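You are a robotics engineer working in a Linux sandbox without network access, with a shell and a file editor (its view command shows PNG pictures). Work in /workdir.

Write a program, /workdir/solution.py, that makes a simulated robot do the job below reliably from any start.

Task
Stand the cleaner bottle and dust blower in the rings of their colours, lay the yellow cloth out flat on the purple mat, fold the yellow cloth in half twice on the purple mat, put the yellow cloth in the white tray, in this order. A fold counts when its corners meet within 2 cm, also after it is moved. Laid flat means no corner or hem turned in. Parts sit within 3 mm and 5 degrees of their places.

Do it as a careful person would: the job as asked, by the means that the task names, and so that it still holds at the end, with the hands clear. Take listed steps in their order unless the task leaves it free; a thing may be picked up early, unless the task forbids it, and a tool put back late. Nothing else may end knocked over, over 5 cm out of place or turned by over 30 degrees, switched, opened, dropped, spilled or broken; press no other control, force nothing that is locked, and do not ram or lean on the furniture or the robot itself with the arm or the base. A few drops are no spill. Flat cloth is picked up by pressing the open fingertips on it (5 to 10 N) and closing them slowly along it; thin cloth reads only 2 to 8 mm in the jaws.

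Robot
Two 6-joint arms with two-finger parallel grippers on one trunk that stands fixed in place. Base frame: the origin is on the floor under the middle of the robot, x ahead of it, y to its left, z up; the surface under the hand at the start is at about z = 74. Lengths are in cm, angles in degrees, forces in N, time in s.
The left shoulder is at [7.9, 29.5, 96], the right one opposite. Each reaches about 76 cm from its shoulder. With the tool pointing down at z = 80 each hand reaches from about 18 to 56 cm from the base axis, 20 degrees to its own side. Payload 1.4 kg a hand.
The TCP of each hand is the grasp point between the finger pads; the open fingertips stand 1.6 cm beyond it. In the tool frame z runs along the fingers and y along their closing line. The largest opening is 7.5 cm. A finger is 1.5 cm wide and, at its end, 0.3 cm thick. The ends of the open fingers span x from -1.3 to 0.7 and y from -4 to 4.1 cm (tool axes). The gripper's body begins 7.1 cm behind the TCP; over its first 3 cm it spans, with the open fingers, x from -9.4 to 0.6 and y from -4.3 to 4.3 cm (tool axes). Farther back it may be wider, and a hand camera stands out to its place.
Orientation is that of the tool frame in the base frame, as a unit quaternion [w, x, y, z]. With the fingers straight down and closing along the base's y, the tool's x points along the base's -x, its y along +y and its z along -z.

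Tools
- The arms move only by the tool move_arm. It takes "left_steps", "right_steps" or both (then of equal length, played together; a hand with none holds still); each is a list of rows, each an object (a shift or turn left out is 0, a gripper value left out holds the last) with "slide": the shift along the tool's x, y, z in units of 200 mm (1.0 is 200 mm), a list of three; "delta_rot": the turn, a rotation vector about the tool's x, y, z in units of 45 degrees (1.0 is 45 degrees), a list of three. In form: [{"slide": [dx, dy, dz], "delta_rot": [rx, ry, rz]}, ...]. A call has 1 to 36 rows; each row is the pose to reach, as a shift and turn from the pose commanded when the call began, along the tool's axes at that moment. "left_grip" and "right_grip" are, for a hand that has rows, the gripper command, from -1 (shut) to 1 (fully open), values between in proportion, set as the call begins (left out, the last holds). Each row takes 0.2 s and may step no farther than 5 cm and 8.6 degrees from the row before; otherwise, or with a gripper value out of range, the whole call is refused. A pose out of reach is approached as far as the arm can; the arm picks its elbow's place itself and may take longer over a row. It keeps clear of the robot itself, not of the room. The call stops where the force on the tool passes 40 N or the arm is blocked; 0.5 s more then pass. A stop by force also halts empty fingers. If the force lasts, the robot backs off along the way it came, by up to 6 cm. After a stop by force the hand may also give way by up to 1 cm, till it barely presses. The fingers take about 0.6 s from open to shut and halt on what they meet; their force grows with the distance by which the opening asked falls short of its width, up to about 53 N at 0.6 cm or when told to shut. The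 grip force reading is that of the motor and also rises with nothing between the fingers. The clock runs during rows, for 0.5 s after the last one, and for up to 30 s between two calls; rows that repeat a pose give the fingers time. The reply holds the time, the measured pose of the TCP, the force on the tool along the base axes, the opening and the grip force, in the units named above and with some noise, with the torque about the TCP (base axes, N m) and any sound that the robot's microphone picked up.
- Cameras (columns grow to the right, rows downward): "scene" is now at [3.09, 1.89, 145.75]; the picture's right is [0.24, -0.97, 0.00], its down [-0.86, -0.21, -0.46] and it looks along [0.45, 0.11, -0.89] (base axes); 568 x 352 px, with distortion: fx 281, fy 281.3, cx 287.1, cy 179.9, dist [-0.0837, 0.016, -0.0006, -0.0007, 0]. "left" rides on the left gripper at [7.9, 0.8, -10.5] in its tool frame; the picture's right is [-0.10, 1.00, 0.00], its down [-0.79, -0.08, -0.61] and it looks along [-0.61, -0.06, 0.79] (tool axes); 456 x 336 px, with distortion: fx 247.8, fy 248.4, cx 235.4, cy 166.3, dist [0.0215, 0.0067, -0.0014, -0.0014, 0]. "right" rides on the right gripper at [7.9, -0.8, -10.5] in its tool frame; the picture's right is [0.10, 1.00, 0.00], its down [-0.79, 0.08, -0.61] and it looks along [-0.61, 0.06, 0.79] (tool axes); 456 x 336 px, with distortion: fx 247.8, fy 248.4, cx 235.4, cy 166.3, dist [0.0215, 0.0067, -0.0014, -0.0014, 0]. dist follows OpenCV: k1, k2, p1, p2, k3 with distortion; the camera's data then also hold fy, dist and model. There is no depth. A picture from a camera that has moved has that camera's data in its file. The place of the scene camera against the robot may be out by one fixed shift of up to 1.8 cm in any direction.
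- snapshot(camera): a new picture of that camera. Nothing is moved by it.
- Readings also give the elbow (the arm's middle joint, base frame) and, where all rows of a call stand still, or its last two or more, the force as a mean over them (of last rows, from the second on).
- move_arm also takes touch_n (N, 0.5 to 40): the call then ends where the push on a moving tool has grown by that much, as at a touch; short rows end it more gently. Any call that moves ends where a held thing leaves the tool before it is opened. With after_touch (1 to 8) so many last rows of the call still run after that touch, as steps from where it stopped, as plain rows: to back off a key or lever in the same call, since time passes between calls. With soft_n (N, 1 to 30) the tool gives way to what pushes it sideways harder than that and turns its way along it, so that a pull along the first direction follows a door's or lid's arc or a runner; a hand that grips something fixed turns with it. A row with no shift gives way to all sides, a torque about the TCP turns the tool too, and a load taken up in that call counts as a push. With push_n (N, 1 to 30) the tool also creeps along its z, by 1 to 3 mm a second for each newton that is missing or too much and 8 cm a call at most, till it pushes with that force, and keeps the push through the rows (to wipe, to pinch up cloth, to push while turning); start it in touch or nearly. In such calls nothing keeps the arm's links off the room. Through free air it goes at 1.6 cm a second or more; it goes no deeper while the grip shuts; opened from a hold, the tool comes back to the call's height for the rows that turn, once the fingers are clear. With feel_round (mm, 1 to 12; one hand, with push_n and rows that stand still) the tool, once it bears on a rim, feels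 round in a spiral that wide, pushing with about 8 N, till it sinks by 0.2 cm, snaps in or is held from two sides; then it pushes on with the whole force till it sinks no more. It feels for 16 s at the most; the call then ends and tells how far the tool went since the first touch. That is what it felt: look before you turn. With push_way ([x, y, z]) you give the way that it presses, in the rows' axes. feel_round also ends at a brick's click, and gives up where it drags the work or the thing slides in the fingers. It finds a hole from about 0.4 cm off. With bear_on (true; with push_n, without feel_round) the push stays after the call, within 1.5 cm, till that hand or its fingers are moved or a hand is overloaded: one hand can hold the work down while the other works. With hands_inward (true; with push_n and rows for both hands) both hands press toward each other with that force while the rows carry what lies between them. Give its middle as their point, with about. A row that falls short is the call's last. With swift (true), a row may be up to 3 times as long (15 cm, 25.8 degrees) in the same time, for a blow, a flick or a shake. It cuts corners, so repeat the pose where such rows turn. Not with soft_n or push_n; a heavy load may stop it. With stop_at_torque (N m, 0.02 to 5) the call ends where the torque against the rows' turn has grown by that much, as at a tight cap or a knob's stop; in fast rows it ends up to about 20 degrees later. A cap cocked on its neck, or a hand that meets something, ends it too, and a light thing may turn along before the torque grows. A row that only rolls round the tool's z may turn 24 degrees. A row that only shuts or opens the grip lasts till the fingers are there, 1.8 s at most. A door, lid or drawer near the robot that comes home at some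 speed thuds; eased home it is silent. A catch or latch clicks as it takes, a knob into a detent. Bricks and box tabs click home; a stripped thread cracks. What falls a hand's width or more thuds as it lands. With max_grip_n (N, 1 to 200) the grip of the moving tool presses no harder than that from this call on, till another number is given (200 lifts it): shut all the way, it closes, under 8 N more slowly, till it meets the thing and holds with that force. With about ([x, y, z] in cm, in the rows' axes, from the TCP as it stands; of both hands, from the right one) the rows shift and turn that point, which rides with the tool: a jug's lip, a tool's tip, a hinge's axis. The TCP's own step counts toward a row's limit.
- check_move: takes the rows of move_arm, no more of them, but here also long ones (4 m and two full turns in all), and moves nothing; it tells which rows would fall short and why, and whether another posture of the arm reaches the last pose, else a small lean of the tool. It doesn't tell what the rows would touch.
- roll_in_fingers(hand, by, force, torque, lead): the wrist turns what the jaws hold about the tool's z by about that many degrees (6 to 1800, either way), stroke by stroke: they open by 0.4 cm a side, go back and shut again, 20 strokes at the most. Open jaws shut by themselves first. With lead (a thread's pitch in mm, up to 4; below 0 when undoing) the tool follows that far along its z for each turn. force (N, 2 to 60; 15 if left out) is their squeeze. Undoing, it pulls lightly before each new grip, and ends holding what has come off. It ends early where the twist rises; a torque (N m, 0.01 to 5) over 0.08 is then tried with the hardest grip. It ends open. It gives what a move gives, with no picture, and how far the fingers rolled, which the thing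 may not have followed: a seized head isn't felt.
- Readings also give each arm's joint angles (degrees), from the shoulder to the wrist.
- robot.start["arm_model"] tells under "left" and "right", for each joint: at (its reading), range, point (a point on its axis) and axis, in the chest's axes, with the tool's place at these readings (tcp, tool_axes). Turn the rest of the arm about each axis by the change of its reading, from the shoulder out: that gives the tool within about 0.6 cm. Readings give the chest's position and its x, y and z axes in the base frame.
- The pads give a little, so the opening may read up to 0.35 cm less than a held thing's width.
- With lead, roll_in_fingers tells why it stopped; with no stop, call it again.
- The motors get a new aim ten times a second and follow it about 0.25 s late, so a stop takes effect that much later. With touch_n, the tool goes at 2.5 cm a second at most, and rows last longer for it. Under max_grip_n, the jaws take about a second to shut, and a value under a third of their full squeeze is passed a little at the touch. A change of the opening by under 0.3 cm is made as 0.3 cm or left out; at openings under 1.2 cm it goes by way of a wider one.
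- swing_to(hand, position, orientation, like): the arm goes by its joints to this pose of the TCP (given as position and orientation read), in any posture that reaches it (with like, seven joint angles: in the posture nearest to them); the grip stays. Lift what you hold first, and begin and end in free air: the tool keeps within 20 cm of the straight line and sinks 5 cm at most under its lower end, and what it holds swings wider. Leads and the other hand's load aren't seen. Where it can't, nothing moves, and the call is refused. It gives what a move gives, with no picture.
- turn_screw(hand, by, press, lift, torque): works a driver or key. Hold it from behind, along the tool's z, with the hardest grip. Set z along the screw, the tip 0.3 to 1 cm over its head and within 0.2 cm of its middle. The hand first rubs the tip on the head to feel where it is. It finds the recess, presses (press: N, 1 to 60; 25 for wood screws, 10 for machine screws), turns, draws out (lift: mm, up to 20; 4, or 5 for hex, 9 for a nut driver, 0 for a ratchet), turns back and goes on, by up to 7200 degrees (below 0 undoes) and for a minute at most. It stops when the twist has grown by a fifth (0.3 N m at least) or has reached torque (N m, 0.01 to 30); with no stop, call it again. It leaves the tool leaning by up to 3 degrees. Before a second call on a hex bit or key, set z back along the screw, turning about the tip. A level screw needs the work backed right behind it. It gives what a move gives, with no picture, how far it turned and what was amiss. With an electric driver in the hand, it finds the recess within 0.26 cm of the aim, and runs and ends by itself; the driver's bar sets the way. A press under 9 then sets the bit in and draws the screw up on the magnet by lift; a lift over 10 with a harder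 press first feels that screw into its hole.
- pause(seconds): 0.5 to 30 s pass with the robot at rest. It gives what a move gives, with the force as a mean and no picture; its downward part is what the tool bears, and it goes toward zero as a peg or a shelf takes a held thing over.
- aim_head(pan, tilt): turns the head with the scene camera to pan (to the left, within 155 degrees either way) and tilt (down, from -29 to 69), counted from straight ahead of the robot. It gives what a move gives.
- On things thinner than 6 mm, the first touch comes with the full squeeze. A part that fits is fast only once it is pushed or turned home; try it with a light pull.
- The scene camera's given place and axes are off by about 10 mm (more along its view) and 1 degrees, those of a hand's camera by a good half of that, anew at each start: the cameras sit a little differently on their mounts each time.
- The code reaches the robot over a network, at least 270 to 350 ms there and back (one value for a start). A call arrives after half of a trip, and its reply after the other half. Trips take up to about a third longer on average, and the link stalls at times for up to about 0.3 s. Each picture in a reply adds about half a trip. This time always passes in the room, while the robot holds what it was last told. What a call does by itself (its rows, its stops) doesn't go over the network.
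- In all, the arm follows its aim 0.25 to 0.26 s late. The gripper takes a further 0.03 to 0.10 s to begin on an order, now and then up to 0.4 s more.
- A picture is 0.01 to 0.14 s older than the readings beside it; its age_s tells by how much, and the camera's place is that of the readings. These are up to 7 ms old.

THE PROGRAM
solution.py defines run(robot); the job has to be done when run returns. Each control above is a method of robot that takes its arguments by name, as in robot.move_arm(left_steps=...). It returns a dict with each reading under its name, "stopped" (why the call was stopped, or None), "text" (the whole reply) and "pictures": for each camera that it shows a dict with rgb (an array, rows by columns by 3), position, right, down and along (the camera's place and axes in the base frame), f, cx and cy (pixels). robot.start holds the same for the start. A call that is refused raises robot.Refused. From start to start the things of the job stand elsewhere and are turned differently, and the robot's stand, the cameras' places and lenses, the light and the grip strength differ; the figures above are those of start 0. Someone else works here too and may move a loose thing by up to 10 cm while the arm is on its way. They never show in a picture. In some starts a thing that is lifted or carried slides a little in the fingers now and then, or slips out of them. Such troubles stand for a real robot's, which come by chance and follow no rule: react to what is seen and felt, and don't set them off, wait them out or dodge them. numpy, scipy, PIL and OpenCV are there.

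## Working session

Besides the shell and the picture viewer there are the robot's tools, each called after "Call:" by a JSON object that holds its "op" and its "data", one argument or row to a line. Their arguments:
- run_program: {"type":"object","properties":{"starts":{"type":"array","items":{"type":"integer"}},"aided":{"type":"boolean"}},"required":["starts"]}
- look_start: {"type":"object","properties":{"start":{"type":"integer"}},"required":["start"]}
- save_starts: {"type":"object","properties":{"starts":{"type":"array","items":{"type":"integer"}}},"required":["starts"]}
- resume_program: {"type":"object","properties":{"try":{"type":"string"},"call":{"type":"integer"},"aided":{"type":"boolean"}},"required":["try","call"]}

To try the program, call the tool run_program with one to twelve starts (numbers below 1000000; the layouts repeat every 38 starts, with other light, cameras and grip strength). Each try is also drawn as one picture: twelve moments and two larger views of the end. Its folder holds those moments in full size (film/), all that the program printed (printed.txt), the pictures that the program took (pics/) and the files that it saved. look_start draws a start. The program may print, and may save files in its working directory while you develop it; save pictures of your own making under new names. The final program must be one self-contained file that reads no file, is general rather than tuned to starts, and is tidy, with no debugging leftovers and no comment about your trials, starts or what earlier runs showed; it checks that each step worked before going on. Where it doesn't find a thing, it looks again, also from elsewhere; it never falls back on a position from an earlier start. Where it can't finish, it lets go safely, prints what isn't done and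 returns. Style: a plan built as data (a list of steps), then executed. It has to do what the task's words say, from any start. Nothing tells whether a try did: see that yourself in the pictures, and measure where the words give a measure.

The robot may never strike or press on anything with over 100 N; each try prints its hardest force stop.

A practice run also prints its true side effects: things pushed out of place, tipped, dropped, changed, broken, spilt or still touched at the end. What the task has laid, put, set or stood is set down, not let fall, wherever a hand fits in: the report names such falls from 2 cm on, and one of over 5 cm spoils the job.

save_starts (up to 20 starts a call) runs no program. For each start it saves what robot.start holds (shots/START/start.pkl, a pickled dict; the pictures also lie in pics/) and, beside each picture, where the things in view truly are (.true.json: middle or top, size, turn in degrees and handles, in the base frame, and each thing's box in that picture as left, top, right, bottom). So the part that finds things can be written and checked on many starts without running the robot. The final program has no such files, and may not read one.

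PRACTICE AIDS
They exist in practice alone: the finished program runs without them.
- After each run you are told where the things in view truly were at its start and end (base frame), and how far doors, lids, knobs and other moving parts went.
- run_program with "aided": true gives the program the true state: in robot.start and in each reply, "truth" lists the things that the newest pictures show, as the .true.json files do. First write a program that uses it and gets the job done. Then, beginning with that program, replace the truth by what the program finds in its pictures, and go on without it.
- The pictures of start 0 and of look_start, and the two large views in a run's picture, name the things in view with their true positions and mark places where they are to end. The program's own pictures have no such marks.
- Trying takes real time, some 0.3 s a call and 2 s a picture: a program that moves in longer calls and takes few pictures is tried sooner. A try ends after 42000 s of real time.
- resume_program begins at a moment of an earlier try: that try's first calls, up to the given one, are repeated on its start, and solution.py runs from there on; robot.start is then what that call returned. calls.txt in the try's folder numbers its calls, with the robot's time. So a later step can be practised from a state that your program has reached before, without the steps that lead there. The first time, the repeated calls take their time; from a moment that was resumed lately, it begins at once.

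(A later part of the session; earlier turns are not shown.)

View /workdir/view/a.png

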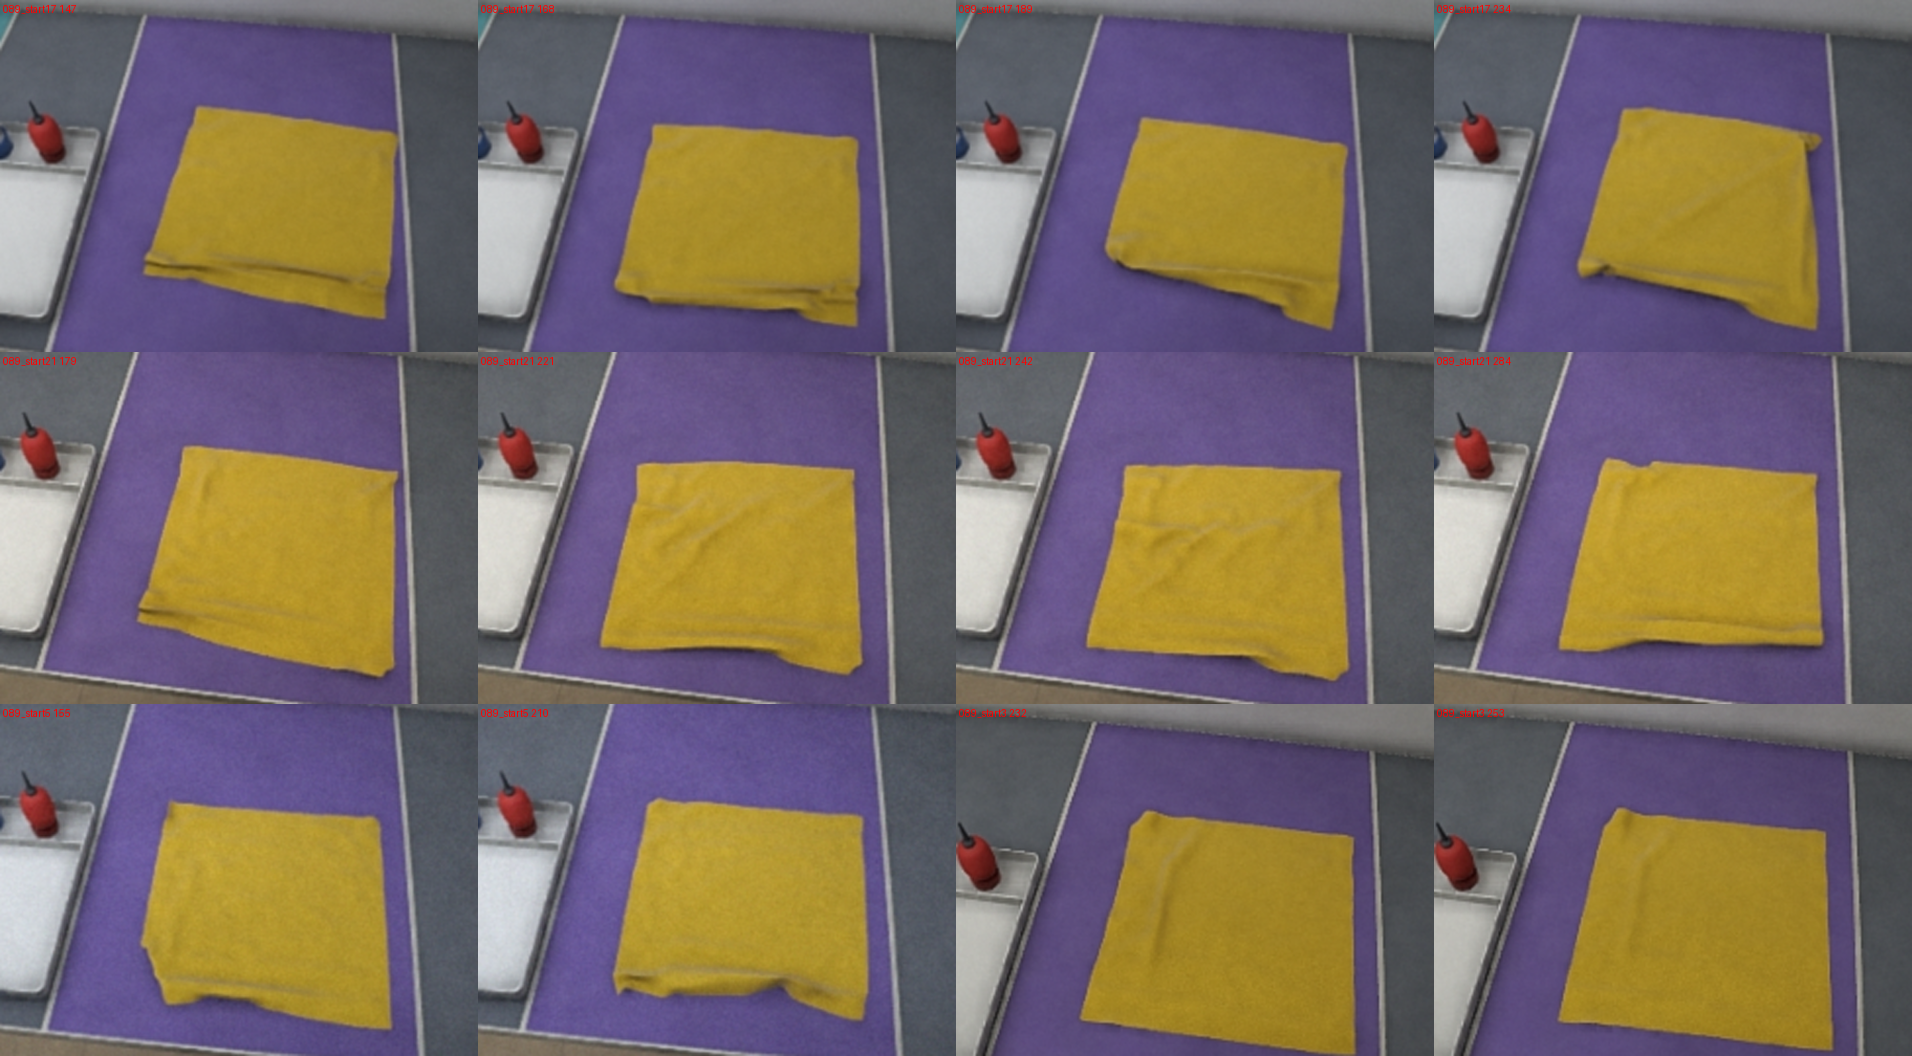

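```bash
cd /workdir && ls && wc -l src/*.py && cat src/80_cloth.py
```

```text
__pycache__
dev
old
pics
runs
shots
solution.py
src
start0
view
  229 src/10_geometry.py
  137 src/20_rig.py
  176 src/30_survey.py
  175 src/40_things.py
  145 src/50_sheet.py
  170 src/60_job.py
  311 src/70_stand.py
  354 src/80_cloth.py
  156 src/85_fold.py
   35 src/90_plan.py
 1888 total


# ---------------------------------------------------------------- handling the cloth

SIGN = {"left": 1, "right": -1}
PINCH = 4.0             # the opening from which the cloth is pinched up
EDGE_DEPTH = 1.45       # from an edge to the middle of a pinch that has one finger beyond it
HEM_DEPTH = 3.7         # from a hem to the middle of a pinch that has both fingers on the cloth
TIP_DEPTH = 2.8         # from a tip to the middle of a pinch that has both fingers on the cloth
INSET = 5.3             # along a hem, from its end to a pinch, so that the corner gets no crease
ROUNDS = 14             # how often the cloth is laid down anew at most, till it lies flat
EMPTY = 0.08            # the opening under which the jaws hold nothing


class Draper:
    """Pinches up the cloth, carries it over the mat and lets go of it."""

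    def __init__(self, worker):
        self.worker = worker
        self.rig, self.survey, self.arms = worker.rig, worker.survey, worker.arms
        self.held = set()

    def survey_bench(self):
        """Looks at the cloth and chooses the line along which it is laid: before the robot, on the mat, clear of the tray."""
        view = self.worker.overview()
        self.worker.locate_tray(view)
        x, y = self.survey.to_mat(np.mean([arm.linkage.base for arm in self.arms.values()], 0))
        tray = self.survey.to_mat(self.worker.tray[0])[1] - TRAY[1] / 2
        middle = min(np.clip(y, -4.5, 2), tray - SIDE / 2 - 2)
        self.origin = np.array([x - 6, middle])
        self.near = -MAT[0] / 2 - self.origin[0]
        self.wall, self.mat_side, self.robot_line, self.tray_side = np.array([-52, -MAT[1] / 2, y, tray]) - middle
        return Sheet(view, self.survey)

    def spot(self, ahead, aside):
        return self.survey.from_mat(self.origin + [ahead, aside])

    def on_bench(self, point):
        return self.survey.to_mat(point) - self.origin

    def on_mat(self, points):
        """Whether points lie on the mat or, where the tray leaves too little of it free, just beside it."""
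        ahead, aside = self.on_bench(points).T
        return ahead.min() > self.near and aside.min() > min(self.mat_side, -SIDE / 2 - 2.4) and aside.max() < self.tray_side - 0.5

    def above(self, point, height, axes):
        """Fingertips at a height over a point."""
        return at(point, self.worker.table + height), axes

    def tips(self, hand, ahead, aside, height, yaw, tilt=0.0):
        """Fingertips over a spot of the bench, tilted toward the robot; the yaw counts from its forward way, as far as the wrist turns."""
        spot = self.spot(ahead, aside)
        way = self.arms[hand].bearing_to(spot)
        axes = facing(way + np.clip(wrap(self.survey.mat_yaw + yaw - way), -105, 105), 8)
        return self.above(spot, height, turn(at(heading(self.survey.mat_yaw + 90), 0) * tilt) @ axes)

    def touching(self, point, axes, height):
        """The tool's pose that has the fingertips at a height over a point."""
        return at(point, self.worker.table + height) - TIP * axes[:, 2], axes

    def place_of(self, hand):
        return self.worker.tips(hand)[0][:2]

    def fingertips(self, hand):
        position, axes = self.arms[hand].pose
        return position + TIP * axes[:, 2]

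    def height(self, hand):
        return self.fingertips(hand)[2] - self.worker.table

    def sheet(self, camera="scene", height=0.2):
        return Sheet(self.survey.look(camera), self.survey, height)

    def postures(self, hand, point, ridge, lean=8, twists=(0, 15, -15, 30, -30), both_ways=True):
        """Ways to pinch at a point so that the pinched ridge runs along a way, the best first: merit and the tool's axes."""
        options = []
        for yaw in (0, 180)[:1 + both_ways]:
            for twist in twists:
                for tilt in {lean, -20, -8, 0, 16, 24, 31, 38, 44}:
                    axes = facing(bearing(ridge) + yaw + twist, tilt)
                    margin = self.worker.margin(hand, [self.touching(point, axes, height) for height in (0, 7)])
                    options.append((min(margin, 1.5) - 0.03 * abs(twist) - 0.01 * abs(tilt - lean) - 0.001 * yaw, axes))
        return sorted(options, key=lambda option: -option[0])

    def pair_postures(self, points, ridges, **wishes):
        """Merit and axes of the best way for both hands to pinch at once."""
        options = [[(merit, axes, self.arms[hand].balls(self.touching(points[hand], axes, 0)))
                    for merit, axes in self.postures(hand, points[hand], ridges[hand], **wishes)[:14]] for hand in HANDS]
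        pairs = [((a[0], b[0], min(room_between(a[2], b[2]) - ARMS_APART, 1.5)), a[1], b[1]) for a in options[0] for b in options[1]]
        merits, *axes = max(pairs, key=lambda pair: 2 * min(pair[0]) + sum(pair[0]))
        return min(merits), dict(zip(HANDS, axes))

    def hover(self, points, axes, height=6.0, opening=PINCH):
        """Brings the fingers over their points."""
        goals = {hand: self.touching(point, axes[hand], height) for hand, point in points.items()}
        for hand in sorted(goals, key=lambda hand: -self.worker.margin(hand, [goals[hand]])):
            if not self.worker.travel(hand, goals[hand], opening=opening, hold=1, max_grip_n=200):
                raise Setback("the hands do not get at the yellow cloth")

    def bear_down(self, hands, force, shifts=None, step=0.8, **options):
        """Keeps the fingertips pressed on the table, at rest or while they slide."""
        down = unit(np.mean([self.arms[hand].told[1].T @ -UP for hand in hands], 0))
        self.rig.move({hand: shifted(self.arms[hand].goal, at(shifts[hand], 0) if shifts else 0) for hand in hands},
                      step=step, push_n=force, push_way=down.tolist(), **options)

    def settle(self, hands, force):
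        """Lowers the fingertips till they bear on what is under them."""
        for _ in range(4):
            before = {hand: self.height(hand) for hand in hands}
            self.bear_down(hands, force, hold=3)
            if all(before[hand] - self.height(hand) < 0.3 for hand in hands):
                return

    def press(self, points, axes, force, stack=0.0):
        """Sets the fingertips down on the cloth."""
        for height, step in ((2.4, 2), (0.7, 0.8)):
            self.rig.move({hand: self.touching(points[hand], axes[hand], stack + height) for hand in points}, step=step, exact=True)
        self.settle(points, force)

    def slide(self, shifts, force=4, step=0.8):
        """Slides the pressed fingertips, and the top layer of the cloth with them; friction makes the arms trail their command."""
        goals = {hand: self.fingertips(hand)[:2] + shift for hand, shift in shifts.items()}
        ways, ahead = {hand: unit(shift) for hand, shift in shifts.items()}, {hand: -length(shift) for hand, shift in shifts.items()}
        for share in (1, 0.6, 0.6, 0.6, 0.6, 0.6, 0.6, 0.6):
            rests = {hand: (goal - self.fingertips(hand)[:2]) @ ways[hand] for hand, goal in goals.items()}
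            rests = {hand: max(share * rest, 0.3) for hand, rest in rests.items() if rest > 0.15 and ahead[hand] < 2.5}
            if not rests:
                break
            self.bear_down(rests, force, {hand: rest * ways[hand] for hand, rest in rests.items()}, step, hold=1)
            ahead.update({hand: ahead[hand] + rest for hand, rest in rests.items()})
        self.bear_down(ways, force, {hand: -0.6 * max(ahead[hand], 0) * way for hand, way in ways.items()})

    def pinch(self, points, axes, forces=(7, 10)):
        """Presses the open fingertips on the cloth and closes them along it; where that leaves them empty, harder."""
        for force in forces:
            self.press(points, axes, force)
            self.bear_down(points, force, hold=7, opening=0)
            self.held.update(points)
            if not self.worker.sweep({hand: [self.above(self.place_of(hand), 1.8, axes[hand])] for hand in points}, step=1):
                self.rig.grip(points, 0)
            points = {hand: points[hand] for hand in points if self.arms[hand].gap < EMPTY}
            if not points:
                return
            self.held.difference_update(points)
            self.rig.grip(points, PINCH + 1)
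        raise Setback("the fingers came up empty")

    def pinch_tip(self, hand, sheet, index):
        """Pinches a tip of the outline after a look at it from close by."""
        tip, inward, _ = sheet.corner(index)
        axes = self.postures(hand, tip + TIP_DEPTH * inward, inward)[0][1]
        self.hover({hand: tip + TIP_DEPTH * inward}, {hand: axes})
        sheet = self.sheet(hand)
        tip, inward, _ = sheet.corner(sheet.extreme(-inward, tip))
        self.pinch({hand: tip + TIP_DEPTH * inward}, {hand: axes})

    @staticmethod
    def hem_grips(corners, hems):
        """Where the hands pinch a hem that runs anticlockwise from the left one's corner, and the ways along it."""
        ridges = {"left": hems["left"][0], "right": hems["right"][1]}
        return {hand: corners[hand] + INSET * ridges[hand] + SIGN[hand] * HEM_DEPTH * left_of(ridges[hand]) for hand in HANDS}, ridges

    def carry(self, ways, **options):
        if not self.worker.sweep(ways, **options) or any(self.arms[hand].gap < EMPTY for hand in self.held):
            raise Setback("the yellow cloth did not come along")

    def rise(self, hands, height=8.0):
        self.held.difference_update(hands)
        self.worker.sweep({hand: [shifted(self.worker.tips(hand), up * UP) for up in (1.5, height)] for hand in hands})

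    def lower(self, hands, height):
        self.worker.sweep({hand: [self.above(self.place_of(hand), height, self.worker.tips(hand)[1])] for hand in hands},
                          step=0.6, exact=True)

    def release(self, *hands):
        """Sets the fingertips on the table and opens them there, which spreads the pinched ridge."""
        self.lower(hands, -0.2)
        self.rig.grip(hands, PINCH)
        self.rise(hands)

    def put_down(self):
        """Lays down whatever the hands still hold, and gets them clear of it."""
        holding = [hand for hand in HANDS if hand in self.held and self.arms[hand].gap >= EMPTY]
        for hand in HANDS:
            if hand not in holding and length(self.arms[hand].pose[0] - self.worker.parked(hand)[0]) > 2:
                self.rig.grip([hand], PINCH)
                self.rise([hand], max(2, 10 - self.height(hand)))
                self.worker.park(hand)
        if holding:
            middle = self.on_bench(np.mean([self.place_of(hand) for hand in holding], 0))
            shift = self.spot(*np.clip(middle, (32, self.wall + 28), (52, self.tray_side - 18))) - self.spot(*middle)
            self.worker.sweep({hand: [self.above(self.place_of(hand) + shift, height, self.worker.tips(hand)[1])
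                                      for height in (max(self.height(hand), 7), 2)] for hand in holding})
            self.release(*holding)
        self.held.clear()

    def apart(self):
        return length(self.place_of("left") - self.place_of("right"))

    def carry_pair(self, stations, **options):
        """Carries the cloth between both hands; a station gives ahead, aside, height, their distance, their yaw inward and maybe a tilt."""
        self.carry({hand: [self.tips(hand, ahead, aside + sign * span / 2, height, -sign * yaw, *tilt)
                           for ahead, aside, height, span, yaw, *tilt in stations] for hand, sign in SIGN.items()}, **options)

    def middle(self):
        return self.on_bench((self.place_of("left") + self.place_of("right")) / 2)


class Spreader(Draper):
    """Lays the cloth out flat."""

    def trail(self):
        """Lets the cloth hang from the right hand and trails it over the bench; a corner ends farthest from the hand."""
        start = np.array([38.0, min(self.tray_side - 11, 17)])
        way = heading(-math.degrees(math.asin(min((start[1] - self.wall - 11) / 54, 1))))
        start[0] -= 14 * way[0]
        lifted = (self.on_bench(self.place_of("right")) + start) / 2
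        self.carry({"right": [self.tips("right", *lifted, 36, 30), self.tips("right", *start, 52, 60)]}, step=2.8, hold=4)
        self.carry({"right": [self.tips("right", *(start + far * way), height, yaw)
                              for far, height, yaw in ((1, 47, 60), (38, 8, 50), (54, 3, 45))]})

    def fetch(self, sheet, index):
        """Lifts the cloth with the left hand and lays it where the right one gets at it."""
        self.pinch_tip("left", sheet, index)
        here = self.on_bench(self.place_of("left"))
        self.carry({"left": [self.tips("left", *here, 20, -20), self.tips("left", 34, min(here[1], 12), 46, -30),
                             self.tips("left", 34, 6, 30, -30), self.tips("left", 36, -10, 3, -40)]})
        self.release("left")

    def reachable_tips(self, hand, sheet):
        return [index for index in sheet.tips() if self.postures(hand, *sheet.corner(index)[:2])[0][0] > 0.6]

    def lay_forward(self, span):
        """Hangs the cloth up near the robot and lays it down away from it: its free hem ends near and clean."""
        near, aside = max(self.near + 2, 25), min(self.tray_side - 12 - span / 2, 0)
        half_way = (self.middle() + [near + 6, aside]) / 2
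        self.carry_pair([(*half_way, 18, min(span, self.apart()) - 1, 45), (near + 3, aside, 39, span - 0.5, 45),
                         (near, aside, 37, span, 45)], hold=4)
        self.carry_pair([(near, aside, 34, span, 45), (near + 27, aside, 7, span, 30), (62, aside, 2, span, 10),
                         (63, aside, 1.5, span - 0.6, 10)])
        self.release(*HANDS)

    def lay_backward(self, span):
        """Hangs the cloth up far from the robot, lays it down toward it with the held hem tilted ahead, and strokes that out."""
        end = max(self.near + 11, 35.5)
        half_way = (self.middle() + [58, 0]) / 2
        self.carry_pair([(*half_way, 20, span - 0.3, 90), (60, 0, 37, span, 90), (68, 0, 37, span, 90)], hold=4)
        self.carry_pair([(67, 0, 32, span, 90), (end + 7, 0, 7, span, 90, 30), (end, 0, 3.5, span, 90, 30)])
        self.carry_pair([(end + 1, 0, 1, span - 0.3, 90, 30), (end + 1.3, 0, 0.6, span - 0.3, 90)], step=0.8, exact=True)
        self.bear_down(HANDS, 5, hold=3)
        self.bear_down(HANDS, 5, hold=5, opening=PINCH + 0.6)
        self.slide({hand: self.spot(-4.5, 0.6 * sign) - self.spot(0, 0) for hand, sign in SIGN.items()})
        self.rise(HANDS)

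    def open_out(self, sheet, attempt):
        """Gets a corner of the heap into the right hand, a shoulder into the left one, and lays the cloth down by them."""
        tips = self.reachable_tips("right", sheet)
        if not tips:
            tips = self.reachable_tips("left", sheet)
            if not tips:
                raise Setback("no hand gets at the yellow cloth")
            return self.fetch(sheet, tips[attempt % len(tips)])
        index = tips[attempt % len(tips)]
        for last in (False, True):
            self.pinch_tip("right", sheet, index)
            self.trail()
            sheet, held = self.sheet(), self.place_of("right")
            distances = length(sheet.points - held)
            index = distances.argmax()
            if last or distances[index] > DIAGONAL - 9:
                break
            self.release("right")
        options = []
        for side in (1, -1):
            way = side * left_of(unit(sheet.points[index] - held))
            shoulder = sheet.points[np.where((distances > 25) & (distances < SIDE), sheet.points @ way, -np.inf).argmax()]
            along = unit(held - shoulder)
            point = shoulder - 2.4 * way + 1.5 * along
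            merit, axes = self.postures("left", point, along)[0]
            options.append((min((shoulder - held) @ way, 10) + 3 * merit, point, axes))
        _, point, axes = max(options, key=lambda option: option[0])
        self.hover({"left": point}, {"left": axes})
        self.pinch({"left": point}, {"left": axes})
        self.lay_forward(self.apart())

    def hems_of(self, sheet):
        """Stretches of the outline that may be whole hems, the cleanest first: their flaw and the indices of their ends."""
        tips, found = sheet.tips(), []
        for first in tips:
            for last in tips:
                span = length(sheet.points[first] - sheet.points[last])
                if 24 < span < SIDE + 2 and sheet.bulge(first, last) < 6:
                    angles = sum(max(abs(sheet.corner(index)[2] - 95) - 15, 0) for index in (first, last))
                    found.append((max(SIDE - 2 - span, 0) + max(sheet.bulge(first, last) - 1.6, 0) + angles / 10, first, last))
        return sorted(found)

    def lay_by_clean_hem(self, sheet):
        """Lays the cloth down by a clean hem, if there is one that the hands get at."""
        for flaw, *ends in self.hems_of(sheet):
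            corners = dict(zip(HANDS, sheet.points[ends]))
            hems = {hand: sheet.hems(index, 8) for hand, index in zip(HANDS, ends)}
            if flaw >= 1:
                break
            points, ridges = self.hem_grips(corners, hems)
            merit, axes = self.pair_postures(points, ridges, twists=(0, 12, -12), both_ways=False)
            if merit > 0:
                self.hover(points, axes, 4)
                self.pinch(points, axes)
                self.lay_backward(min(self.apart() + 1.5, SIDE - 2 * INSET + 0.3))
                return True
        return False

    def lay_by_tips(self, sheet):
        """Lays the cloth down by the best two neighbouring tips that the hands get at."""
        options = []
        for flaw, *ends in self.hems_of(sheet)[:5]:
            ends.sort(key=lambda index: -self.on_bench(sheet.points[index])[1])
            tips, ridges, _ = (dict(zip(HANDS, values)) for values in zip(*map(sheet.corner, ends)))
            merit, axes = self.pair_postures({hand: tips[hand] + TIP_DEPTH * ridges[hand] for hand in HANDS}, ridges,
                                             twists=(0, 25, -25, 50, -50, 75, -75))
            if merit > -1:
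                options.append((flaw - 2 * merit, tips, ridges, axes))
        if not options:
            return False
        _, tips, ridges, axes = min(options, key=lambda option: option[0])
        points = {}
        for hand in HANDS:
            self.hover({hand: tips[hand] + TIP_DEPTH * ridges[hand]}, axes)
            close = self.sheet(hand)
            points[hand] = close.points[close.extreme(-ridges[hand], tips[hand])] + TIP_DEPTH * ridges[hand]
        self.pinch(points, axes)
        self.lay_forward(min(self.apart() + 1, SIDE - 1.4 * TIP_DEPTH))
        return True

    def is_flat(self, sheet):
        """Whether the cloth lies flat on the mat, where it can be folded."""
        quad = Quad(sheet, self.survey.mat_yaw)
        ahead, aside = self.on_bench(quad.middle)
        return (quad.measures(SIDE, SIDE, 1.1) and quad.ragged < 1.0 and quad.blunt < 1.3 and self.on_mat(quad.corners) and
                40 < ahead < 51 and abs(aside) < 4 and abs(wrap(bearing(quad.ahead) - self.survey.mat_yaw)) < 12)

    def spread(self):
        heaps = 0
        for _ in range(ROUNDS):
            try:
                sheet = self.survey_bench()
                if self.is_flat(sheet):
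                    return
                if not (sheet.share > 0.6 and (self.lay_by_clean_hem(sheet) or self.lay_by_tips(sheet))):
                    heaps += 1
                    self.open_out(sheet, heaps - 1)
            except Setback:
                self.put_down()
        raise Trouble("the yellow cloth does not lie flat")
```

```bash
cd /workdir && cat src/50_sheet.py src/60_job.py src/90_plan.py
```

```text
# ---------------------------------------------------------------- the cloth in a picture

SIDE = 35.4
DIAGONAL = SIDE * math.sqrt(2)


def own_fingers(view):
    """Mask of what a hand's own fingers and body hide from its camera."""
    mask = np.zeros(view.hue.shape, np.uint8)
    if view.name in HANDS:
        finger = np.array([(x, view.gap / 2 + y, z) for z, xs, ys in ((TIP, (-0.8, 0.7), (0, 0.4)), (-7, (-9.4, 0.7), (0, 2.4)))
                           for x in xs for y in ys])
        body = np.array([(x, y, z) for x in (-9.4, 0.7) for y in (-6.2, 6.2) for z in (-6.8, -9)])
        for part in (finger, finger * [1, -1, 1], body):
            pixels = view.project(view.hand_pose[0] + part @ view.hand_pose[1].T)
            cv2.fillConvexPoly(mask, cv2.convexHull(np.clip(pixels, -2000, 2000).astype(np.int32)), 1)
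    return cv2.dilate(mask, np.ones((13, 13)))


class Sheet:
    """The outline of the cloth on the table, anticlockwise, as one picture shows it."""

    SPACING = 0.25

    def __init__(self, view, survey, height=0.2):
        pixels = np.argwhere(view.colour("yellow"))[:, ::-1]
        x, y = survey.to_mat(view.on_plane(pixels, survey.table)).T
        mask = np.zeros(view.hue.shape, np.uint8)
        mask[pixels[:, 1], pixels[:, 0]] = (np.abs(x) < MAT[0] / 2 + 0.5) & (np.abs(y) < 53)
        patches = outlines(cv2.morphologyEx(mask, cv2.MORPH_OPEN, np.ones((3, 3))), 150)
        if not patches:
            raise Setback("the yellow cloth is not in sight")
        patches.sort(key=lambda outline: -cv2.contourArea(outline.astype(np.float32)))
        patches = [self.traced(view, pixels, survey.table + height) for pixels in patches]
        self.points, self.sure = patches[0][:, :2], patches[0][:, 2] > 0.99
        self.share = cv2.contourArea(self.points.astype(np.float32)) / SIDE ** 2
        self.borders = np.vstack([np.c_[rows[:, :2], -outward(rows[:, :2]), rows[:, 3]][rows[:, 2] > 0.99] for rows in patches])

    def traced(self, view, pixels, z):
        """Evenly spaced points of an outline, with whether each is a true edge and whether the mat lies beyond it."""
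        normals = outward(pixels, 2)
        pixels = steepest(view.smooth @ np.float32([0.5, 0.5, -1]), pixels, -normals, 2)[0]
        sure = view.shows(pixels, 4) & (sample(own_fingers(view), pixels) == 0)
        rows = np.c_[view.on_plane(pixels, z)[:, :2].clip(-150, 150), sure, sample(view.colour("purple"), pixels + 4 * normals)]
        if cv2.contourArea(rows[:, :2].astype(np.float32), True) < 0:
            rows = rows[::-1]
        along = np.cumsum(length(rows[:, :2] - np.roll(rows[:, :2], 1, 0)))
        return np.array([np.interp(np.arange(0, along[-1], self.SPACING), along, column, period=along[-1]) for column in rows.T]).T

    def extreme(self, way, near=None, within=5.0):
        """Index of the point that lies farthest along a way, of all or of those near a place."""
        reach = self.points @ way
        if near is None:
            return reach.argmax()
        close = (length(self.points - near) < within) & self.sure
        index = np.where(close, reach, -np.inf).argmax()
        if not close[np.arange(index - 2, index + 3) % len(close)].all():
            raise Setback("the yellow cloth is not where it was seen")
        return index

    def hems(self, index, span=4.0):
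        """The directions in which the outline leaves one of its points."""
        steps = round(span / self.SPACING)
        return [unit(self.points[(index + way * steps) % len(self.points)] - self.points[index]) for way in (1, -1)]

    def corner(self, index):
        """A point of the outline, the way into the cloth from it and its inner angle."""
        ahead, back = self.hems(index)
        angle = (bearing(back) - bearing(ahead)) % 360
        return self.points[index], heading(bearing(ahead) + angle / 2), angle

    def tips(self):
        """Indices of the points that stand out, the sharpest first."""
        found = []
        for index in sorted({self.extreme(heading(way)) for way in range(0, 360, 15)}, key=lambda k: max(self.corner(k)[2], 60)):
            if self.sure[index] and all(length(self.points[index] - self.points[known]) > 3 for known in found):
                found.append(index)
        return found

    def bulge(self, first, last):
        """How far the outline from one point on to another strays from their chord."""
        points = self.points[np.arange(first, first + (last - first) % len(self.points) + 1) % len(self.points)]
        return np.abs((points - points[0]) @ left_of(unit(points[-1] - points[0]))).max()

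    def edge_offset(self, place, inward, reach, on_mat=False):
        """How far inward of a place the edge runs that has the cloth on that side."""
        across, along = ((self.borders[:, :2] - place) @ np.c_[inward, left_of(inward)]).T
        near = (np.abs(across) < reach) & (np.abs(along) < 1.6) & (self.borders[:, 2:4] @ inward > 0.8)
        near &= self.borders[:, 4] >= 0.5 * on_mat
        if near.sum() < 4:
            raise Setback("the yellow cloth is not where it was seen")
        return np.median(across[near])


class Quad:
    """The four straight edges that fit an outline best."""

    def __init__(self, sheet, yaw):
        box = cv2.boxPoints(cv2.minAreaRect(sheet.points.astype(np.float32)))
        yaw += wrap(bearing(box[1] - box[0]) - yaw, 90)
        tips = sheet.points[[sheet.extreme(heading(yaw + way)) for way in (-135, -45, 45, 135)]]
        normals, offsets = [], []
        for a, b in zip(tips, np.roll(tips, -1, 0)):
            along, across = ((sheet.points - a) @ np.c_[unit(b - a), left_of(unit(b - a))]).T
            points = np.vstack([a, b, sheet.points[(np.abs(across) < 2.5) & (along > 1) & (along < length(b - a) - 1)]])
            line = cv2.fitLine(points.astype(np.float32), cv2.DIST_L1, 0, 0.01, 0.01).ravel().astype(float)
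            normals.append(left_of(line[:2]) * np.sign(line[:2] @ (b - a)))
            offsets.append(normals[-1] @ line[2:])
        normals, offsets = np.array(normals), np.array(offsets)
        # Anticlockwise from the near right corner; the sides are the right, far, left and near one.
        self.corners = np.array([np.linalg.lstsq(normals[[k - 1, k]], offsets[[k - 1, k]], rcond=None)[0] for k in range(4)])
        self.sides = length(np.roll(self.corners, -1, 0) - self.corners)
        self.middle = self.corners.mean(0)
        self.left = unit(self.corners[2:].sum(0) - self.corners[:2].sum(0))
        self.ahead = -left_of(self.left)
        self.ragged = np.abs((sheet.points @ normals.T - offsets).min(1)).max()
        self.blunt = max(length(sheet.points - corner).min() for corner in self.corners)

    def hems(self, k):
        return unit(self.corners[[(k + 1) % 4, k - 1]] - self.corners[k])

    def measures(self, depth, width, leeway):
        """Whether its sides are as long as given."""
        return np.abs(self.sides - [depth, width, depth, width]).max() < leeway


def bare_hem(view, z, middle, way, ends):
    """How far the lower hem of a fold stands out at two places along it, or None; the upper hem shows as a dark line."""
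    along, across = np.arange(-14, 14.1, 0.5), np.arange(-3, 8, 0.05)
    pixels = view.project(at(middle + along[:, None, None] * left_of(way) + across[:, None] * way, z))
    light = sample(view.rgb @ np.float32([0.5, 0.5, 0]), pixels) + 1
    yellow = sample(view.colour("yellow"), pixels) > 0.5
    seen = (yellow[:, :120].sum(1) > 10) & ~yellow[:, 0] & view.shows(pixels[:, 40]) & (sample(own_fingers(view), pixels[:, 70]) == 0)
    if seen.sum() < 20:
        raise Setback("the yellow cloth is not where it was seen")
    dips = 1 - light / cv2.morphologyEx(light, cv2.MORPH_CLOSE, np.ones((1, 15)))
    dips = np.array([np.roll(row, -first)[:100] for row, first in zip(dips[seen], yellow[seen].argmax(1))])
    dips[:, :4] = 0
    dips = cv2.GaussianBlur(np.minimum(dips, 0.3), (9, 1), 2)
    lines = grid(3.5, 0.05) + 1
    at_along = lines.mean(1)[:, None] + np.diff(lines) * along[seen] / np.diff(ends)
    scores = dips[np.arange(len(dips)), np.clip(np.round(at_along / 0.05).astype(int), 0, 99)].mean(1)
    return lines[scores.argmax()] - 0.2 if scores.max() > 0.06 else None


# ---------------------------------------------------------------- the job

# Poses for the survey: distance from the arm's base, bearing from the mat's middle, height, turn, lean.
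LOOKS = [(30, 0, 27, 0, 15), (33, -16, 22, 60, 10), (40, 0, 29, 35, 35), (41, 8, 21, 75, 5), (50, 0, 22, 0, 30),
         (41, -8, 21, -75, 5), (40, 0, 29, -35, 35), (33, 16, 22, -60, 10), (26, 0, 21, 0, -8)]

PLATE = np.array([17.5, 42.0, 88.0])            # how far the robot's own plate reaches ahead, aside and up
ARMS_APART = 3.5                                # the robot keeps its arms this far from each other


def box_distance(beyond):
    """Distance from a box, given how far points lie beyond its faces."""
    return length(np.maximum(beyond, 0)) + np.minimum(beyond.max(-1), 0)


class Worker:
    """Moves and looks that every step of the job needs."""

    def __init__(self, robot):
        self.rig = Rig(robot)
        self.arms = self.rig.arms
        self.survey = Survey(self.rig)
        self.poses = {}         # where the bottle and the blower were last seen
        self.tray = None        # its middle and turn

    @property
    def table(self):
        return self.survey.table

    def parked(self, hand):
        way = self.survey.mat_yaw + (42 if hand == "left" else -12)
        return at(self.arms[hand].linkage.base + 17 * heading(way), self.table + 26), facing(way)

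    def park(self, *hands):
        ways = {hand: self.route(hand, self.parked(hand)) for hand in hands or HANDS
                if length(self.arms[hand].pose[0] - self.parked(hand)[0]) > 2}
        if ways:
            self.rig.move(ways, opening=JAWS)

    def in_tray(self, spot, height=TRAY_FLOOR):
        return at(self.tray[0] + turn([0, 0, self.tray[1]])[:2, :2] @ spot, self.table + height)

    def free_space(self, points, ignore):
        """Distance of each point from all on and round the table that a hand must not hit."""
        height = points[:, 2] - self.table
        x, y = self.survey.to_mat(points).T
        gaps = [MAT[0] / 2 - x, y + 52,
                box_distance(np.c_[points[:, 0], np.abs(points[:, 1]), points[:, 2]] - PLATE)]
        gaps += [box_distance(np.c_[length(points[:, :2] - arm.linkage.base) - 7, points[:, 2] - 104]) for arm in self.arms.values()]
        if self.tray:
            x, y = ((points[:, :2] - self.tray[0]) @ turn([0, 0, self.tray[1]])[:2, :2]).T
            rim = box_distance(np.abs(np.c_[x, y]) - TRAY / 2)
            walls = np.minimum(np.abs(rim), np.maximum(np.abs(x - 8.6), rim))
            gaps.append(box_distance(np.c_[walls - 0.3, height - TRAY_RIM - 0.8]))
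        for thing, (base, frame) in self.poses.items():
            if thing is not ignore:
                local = (points - base) @ frame
                gaps.append(box_distance(np.c_[length(local[:, :2]) - thing.radius, local[:, 2] - thing.height, -local[:, 2]]))
        return np.min(gaps, 0)

    def margin(self, hand, poses, ignore=None, load=None):
        """The least room, in cm, that the hand and the joints have at these poses; a load is a thing and its hold."""
        balls = [hand_balls()]
        if load:
            ignore, (base, frame) = load
            balls.append([(*(base + frame[:, 2] * level), ignore.radius) for level in np.arange(1.5, ignore.height - 1, 2.5)])
        balls = np.vstack(balls)
        points = np.vstack([position + balls[:, :3] @ axes.T for position, axes in poses])
        may_touch = np.tile(balls[:, 2] > -3, len(poses))
        gaps = np.minimum(self.free_space(points, ignore), points[:, 2] - self.table + 2.5 * may_touch)
        arm, neighbour = self.arms[hand], self.arms[other(hand)]
        beside = neighbour.balls(neighbour.goal)
        return min((gaps - np.tile(balls[:, 3], len(poses))).min(),
                   *(min(arm.slack(pose) / 4, room_between(arm.balls(pose), beside) - ARMS_APART) for pose in poses))

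    def route(self, hand, goal, load=None):
        """Way points to a pose: straight if that is clear, else over or round what stands in the way."""
        arm = self.arms[hand]
        start = arm.goal
        joints = [arm.linkage.inverse(*pose) for pose in (start, goal)]
        side = at(unit(left_of(goal[0][:2] - start[0][:2])), 0)
        enough = min(2.5, self.margin(hand, [start, goal], load=load) - 0.1)
        tried = []
        for rise, aside in [(None, 0), (0, 0), (4, 0), (0, 7), (0, -7), (8, 0), (0, 13), (0, -13), (12, 0), (6, 10), (6, -10)]:
            way = []
            for share in (0.12, 0.5, 0.88):
                position = between(start, goal, share)[0] + side * aside * math.sin(math.pi * share) ** 0.5
                if rise is not None:
                    position[2] = max(start[0][2], goal[0][2]) + rise
                way.append((position, arm.linkage.forward(joints[0] + (joints[1] - joints[0]) * share)[1]))
            way.append(goal)
            tried.append((self.margin(hand, [row[0] for row in in_steps([start], zip(way), 3, 20)], load=load), way))
            if tried[-1][0] >= enough:
                return way
        return max(tried, key=lambda entry: entry[0])[1]

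    def travel(self, hand, goal, load=None, **options):
        return self.rig.move({hand: self.route(hand, goal, load)}, **options)

    def tips(self, hand):
        """Where the fingertips of a hand were last sent, with the tool's axes."""
        position, axes = self.arms[hand].goal
        return position + TIP * axes[:, 2], axes

    def reaching(self, hand, tips):
        """The tool's pose for given fingertips, pitched outward and turned back as far as the arm's reach and wrist demand."""
        arm = self.arms[hand]
        hinge = at(heading(arm.bearing_to(tips[0]) - 90), 0)
        tried = []
        for pitch in range(95):
            axes = turn(hinge * pitch) @ tips[1]
            roll = arm.linkage.inverse(tips[0] - TIP * axes[:, 2], axes)[5] - arm.offsets[5]
            axes = axes @ turn(UP * arm.linkage.sign * (np.clip(roll, *(arm.linkage.limits[5] + [7.5, -7.5])) - roll))
            pose = tips[0] - TIP * axes[:, 2], axes
            tried.append((arm.slack(pose), pose))
            if tried[-1][0] > 7:
                break
        return max(tried, key=lambda entry: entry[0])[1]

    def sweep(self, ways, step=2.2, **options):
        """Moves the fingertips of the hands through their way points at an even pace."""
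        rows = in_steps([self.tips(hand) for hand in ways], zip(*ways.values()), step, 6)
        ways = {hand: [self.reaching(hand, tips) for tips in way] for hand, way in zip(ways, zip(*rows))}
        return self.rig.move(ways, step=4.5, **options)

    def find_mat(self):
        view = self.survey.view("scene", self.rig.robot.start["pictures"]["scene"])
        for pan in (None, 0, -40, 40):
            if pan is not None:
                self.rig.call("aim_head", pan=pan, tilt=58)
                view = self.survey.look("scene")
            if self.survey.find_mat(view):
                return
        raise Trouble("the purple mat is not in sight")

    def calibrate(self):
        survey = self.survey
        self.find_mat()
        self.park()
        self.rig.call("aim_head", pan=bearing(survey.from_mat([0, 3])), tilt=60)
        view = survey.look("scene")
        survey.find_mat(view)
        survey.add(view)
        for hand, arm in self.arms.items():
            views = []
            for reach, swing, height, twist, lean in LOOKS:
                way = arm.bearing_to(survey.mat_middle) + swing
                pose = at(arm.linkage.base + reach * heading(way), self.table + height), facing(way + twist, lean)
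                if arm.slack(pose) > 2:
                    self.rig.move({hand: pose}, hold=1)
                    views.append(survey.look(hand))
                    survey.add(views[-1])
            survey.add_fingers(views)
            self.park(hand)
        if survey.solve() > 1.5:
            raise Trouble("the cameras do not agree on the mat's place")

    def overview(self):
        """A picture of the bench with both arms out of the way."""
        self.park()
        return self.survey.look("scene")

    def locate_tray(self, view):
        near = self.tray or (self.survey.from_mat([-14, 36]), self.survey.mat_yaw)
        score, middle, yaw = find_tray(view, self.table, *near)
        if score > 0.09:
            self.tray = middle, yaw
        return score > 0.09


# ---------------------------------------------------------------- the plan

# What is to be done, by whom and how, and how many steps to go back after a setback.
Step = collections.namedtuple("Step", "words hand act arguments back")
PLAN = [Step("stand the cleaner bottle in the blue ring", Stander, Stander.stand, (BOTTLE,), 0),
        Step("stand the dust blower in the red ring", Stander, Stander.stand, (BLOWER,), 0),
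        Step("lay the yellow cloth flat on the mat", Spreader, Spreader.spread, (), 0),
        Step("fold the yellow cloth in half", Folder, Folder.fold_once, (), 1),
        Step("fold the yellow cloth in half again", Folder, Folder.fold_twice, (), 2),
        Step("put the yellow cloth in the tray", Folder, Folder.draw_into_tray, (), 3)]
SETBACKS = 4


def run(robot):
    worker = Worker(robot)
    crafts = {kind: kind(worker) for kind in (Stander, Spreader, Folder)}
    done, setbacks = 0, 0
    try:
        worker.calibrate()
        while done < len(PLAN):
            step = PLAN[done]
            try:
                getattr(crafts[step.hand], step.act.__name__)(*step.arguments)
                done += 1
            except Setback as setback:
                crafts[step.hand].put_down()
                setbacks += 1
                if setbacks > SETBACKS:
                    raise Trouble(setback)
                done -= step.back
    except (Trouble, robot.Refused) as trouble:
        print(f"Stopped: {trouble}. Not done: {'; '.join(step.words for step in PLAN[done:])}.")
    worker.park()
```

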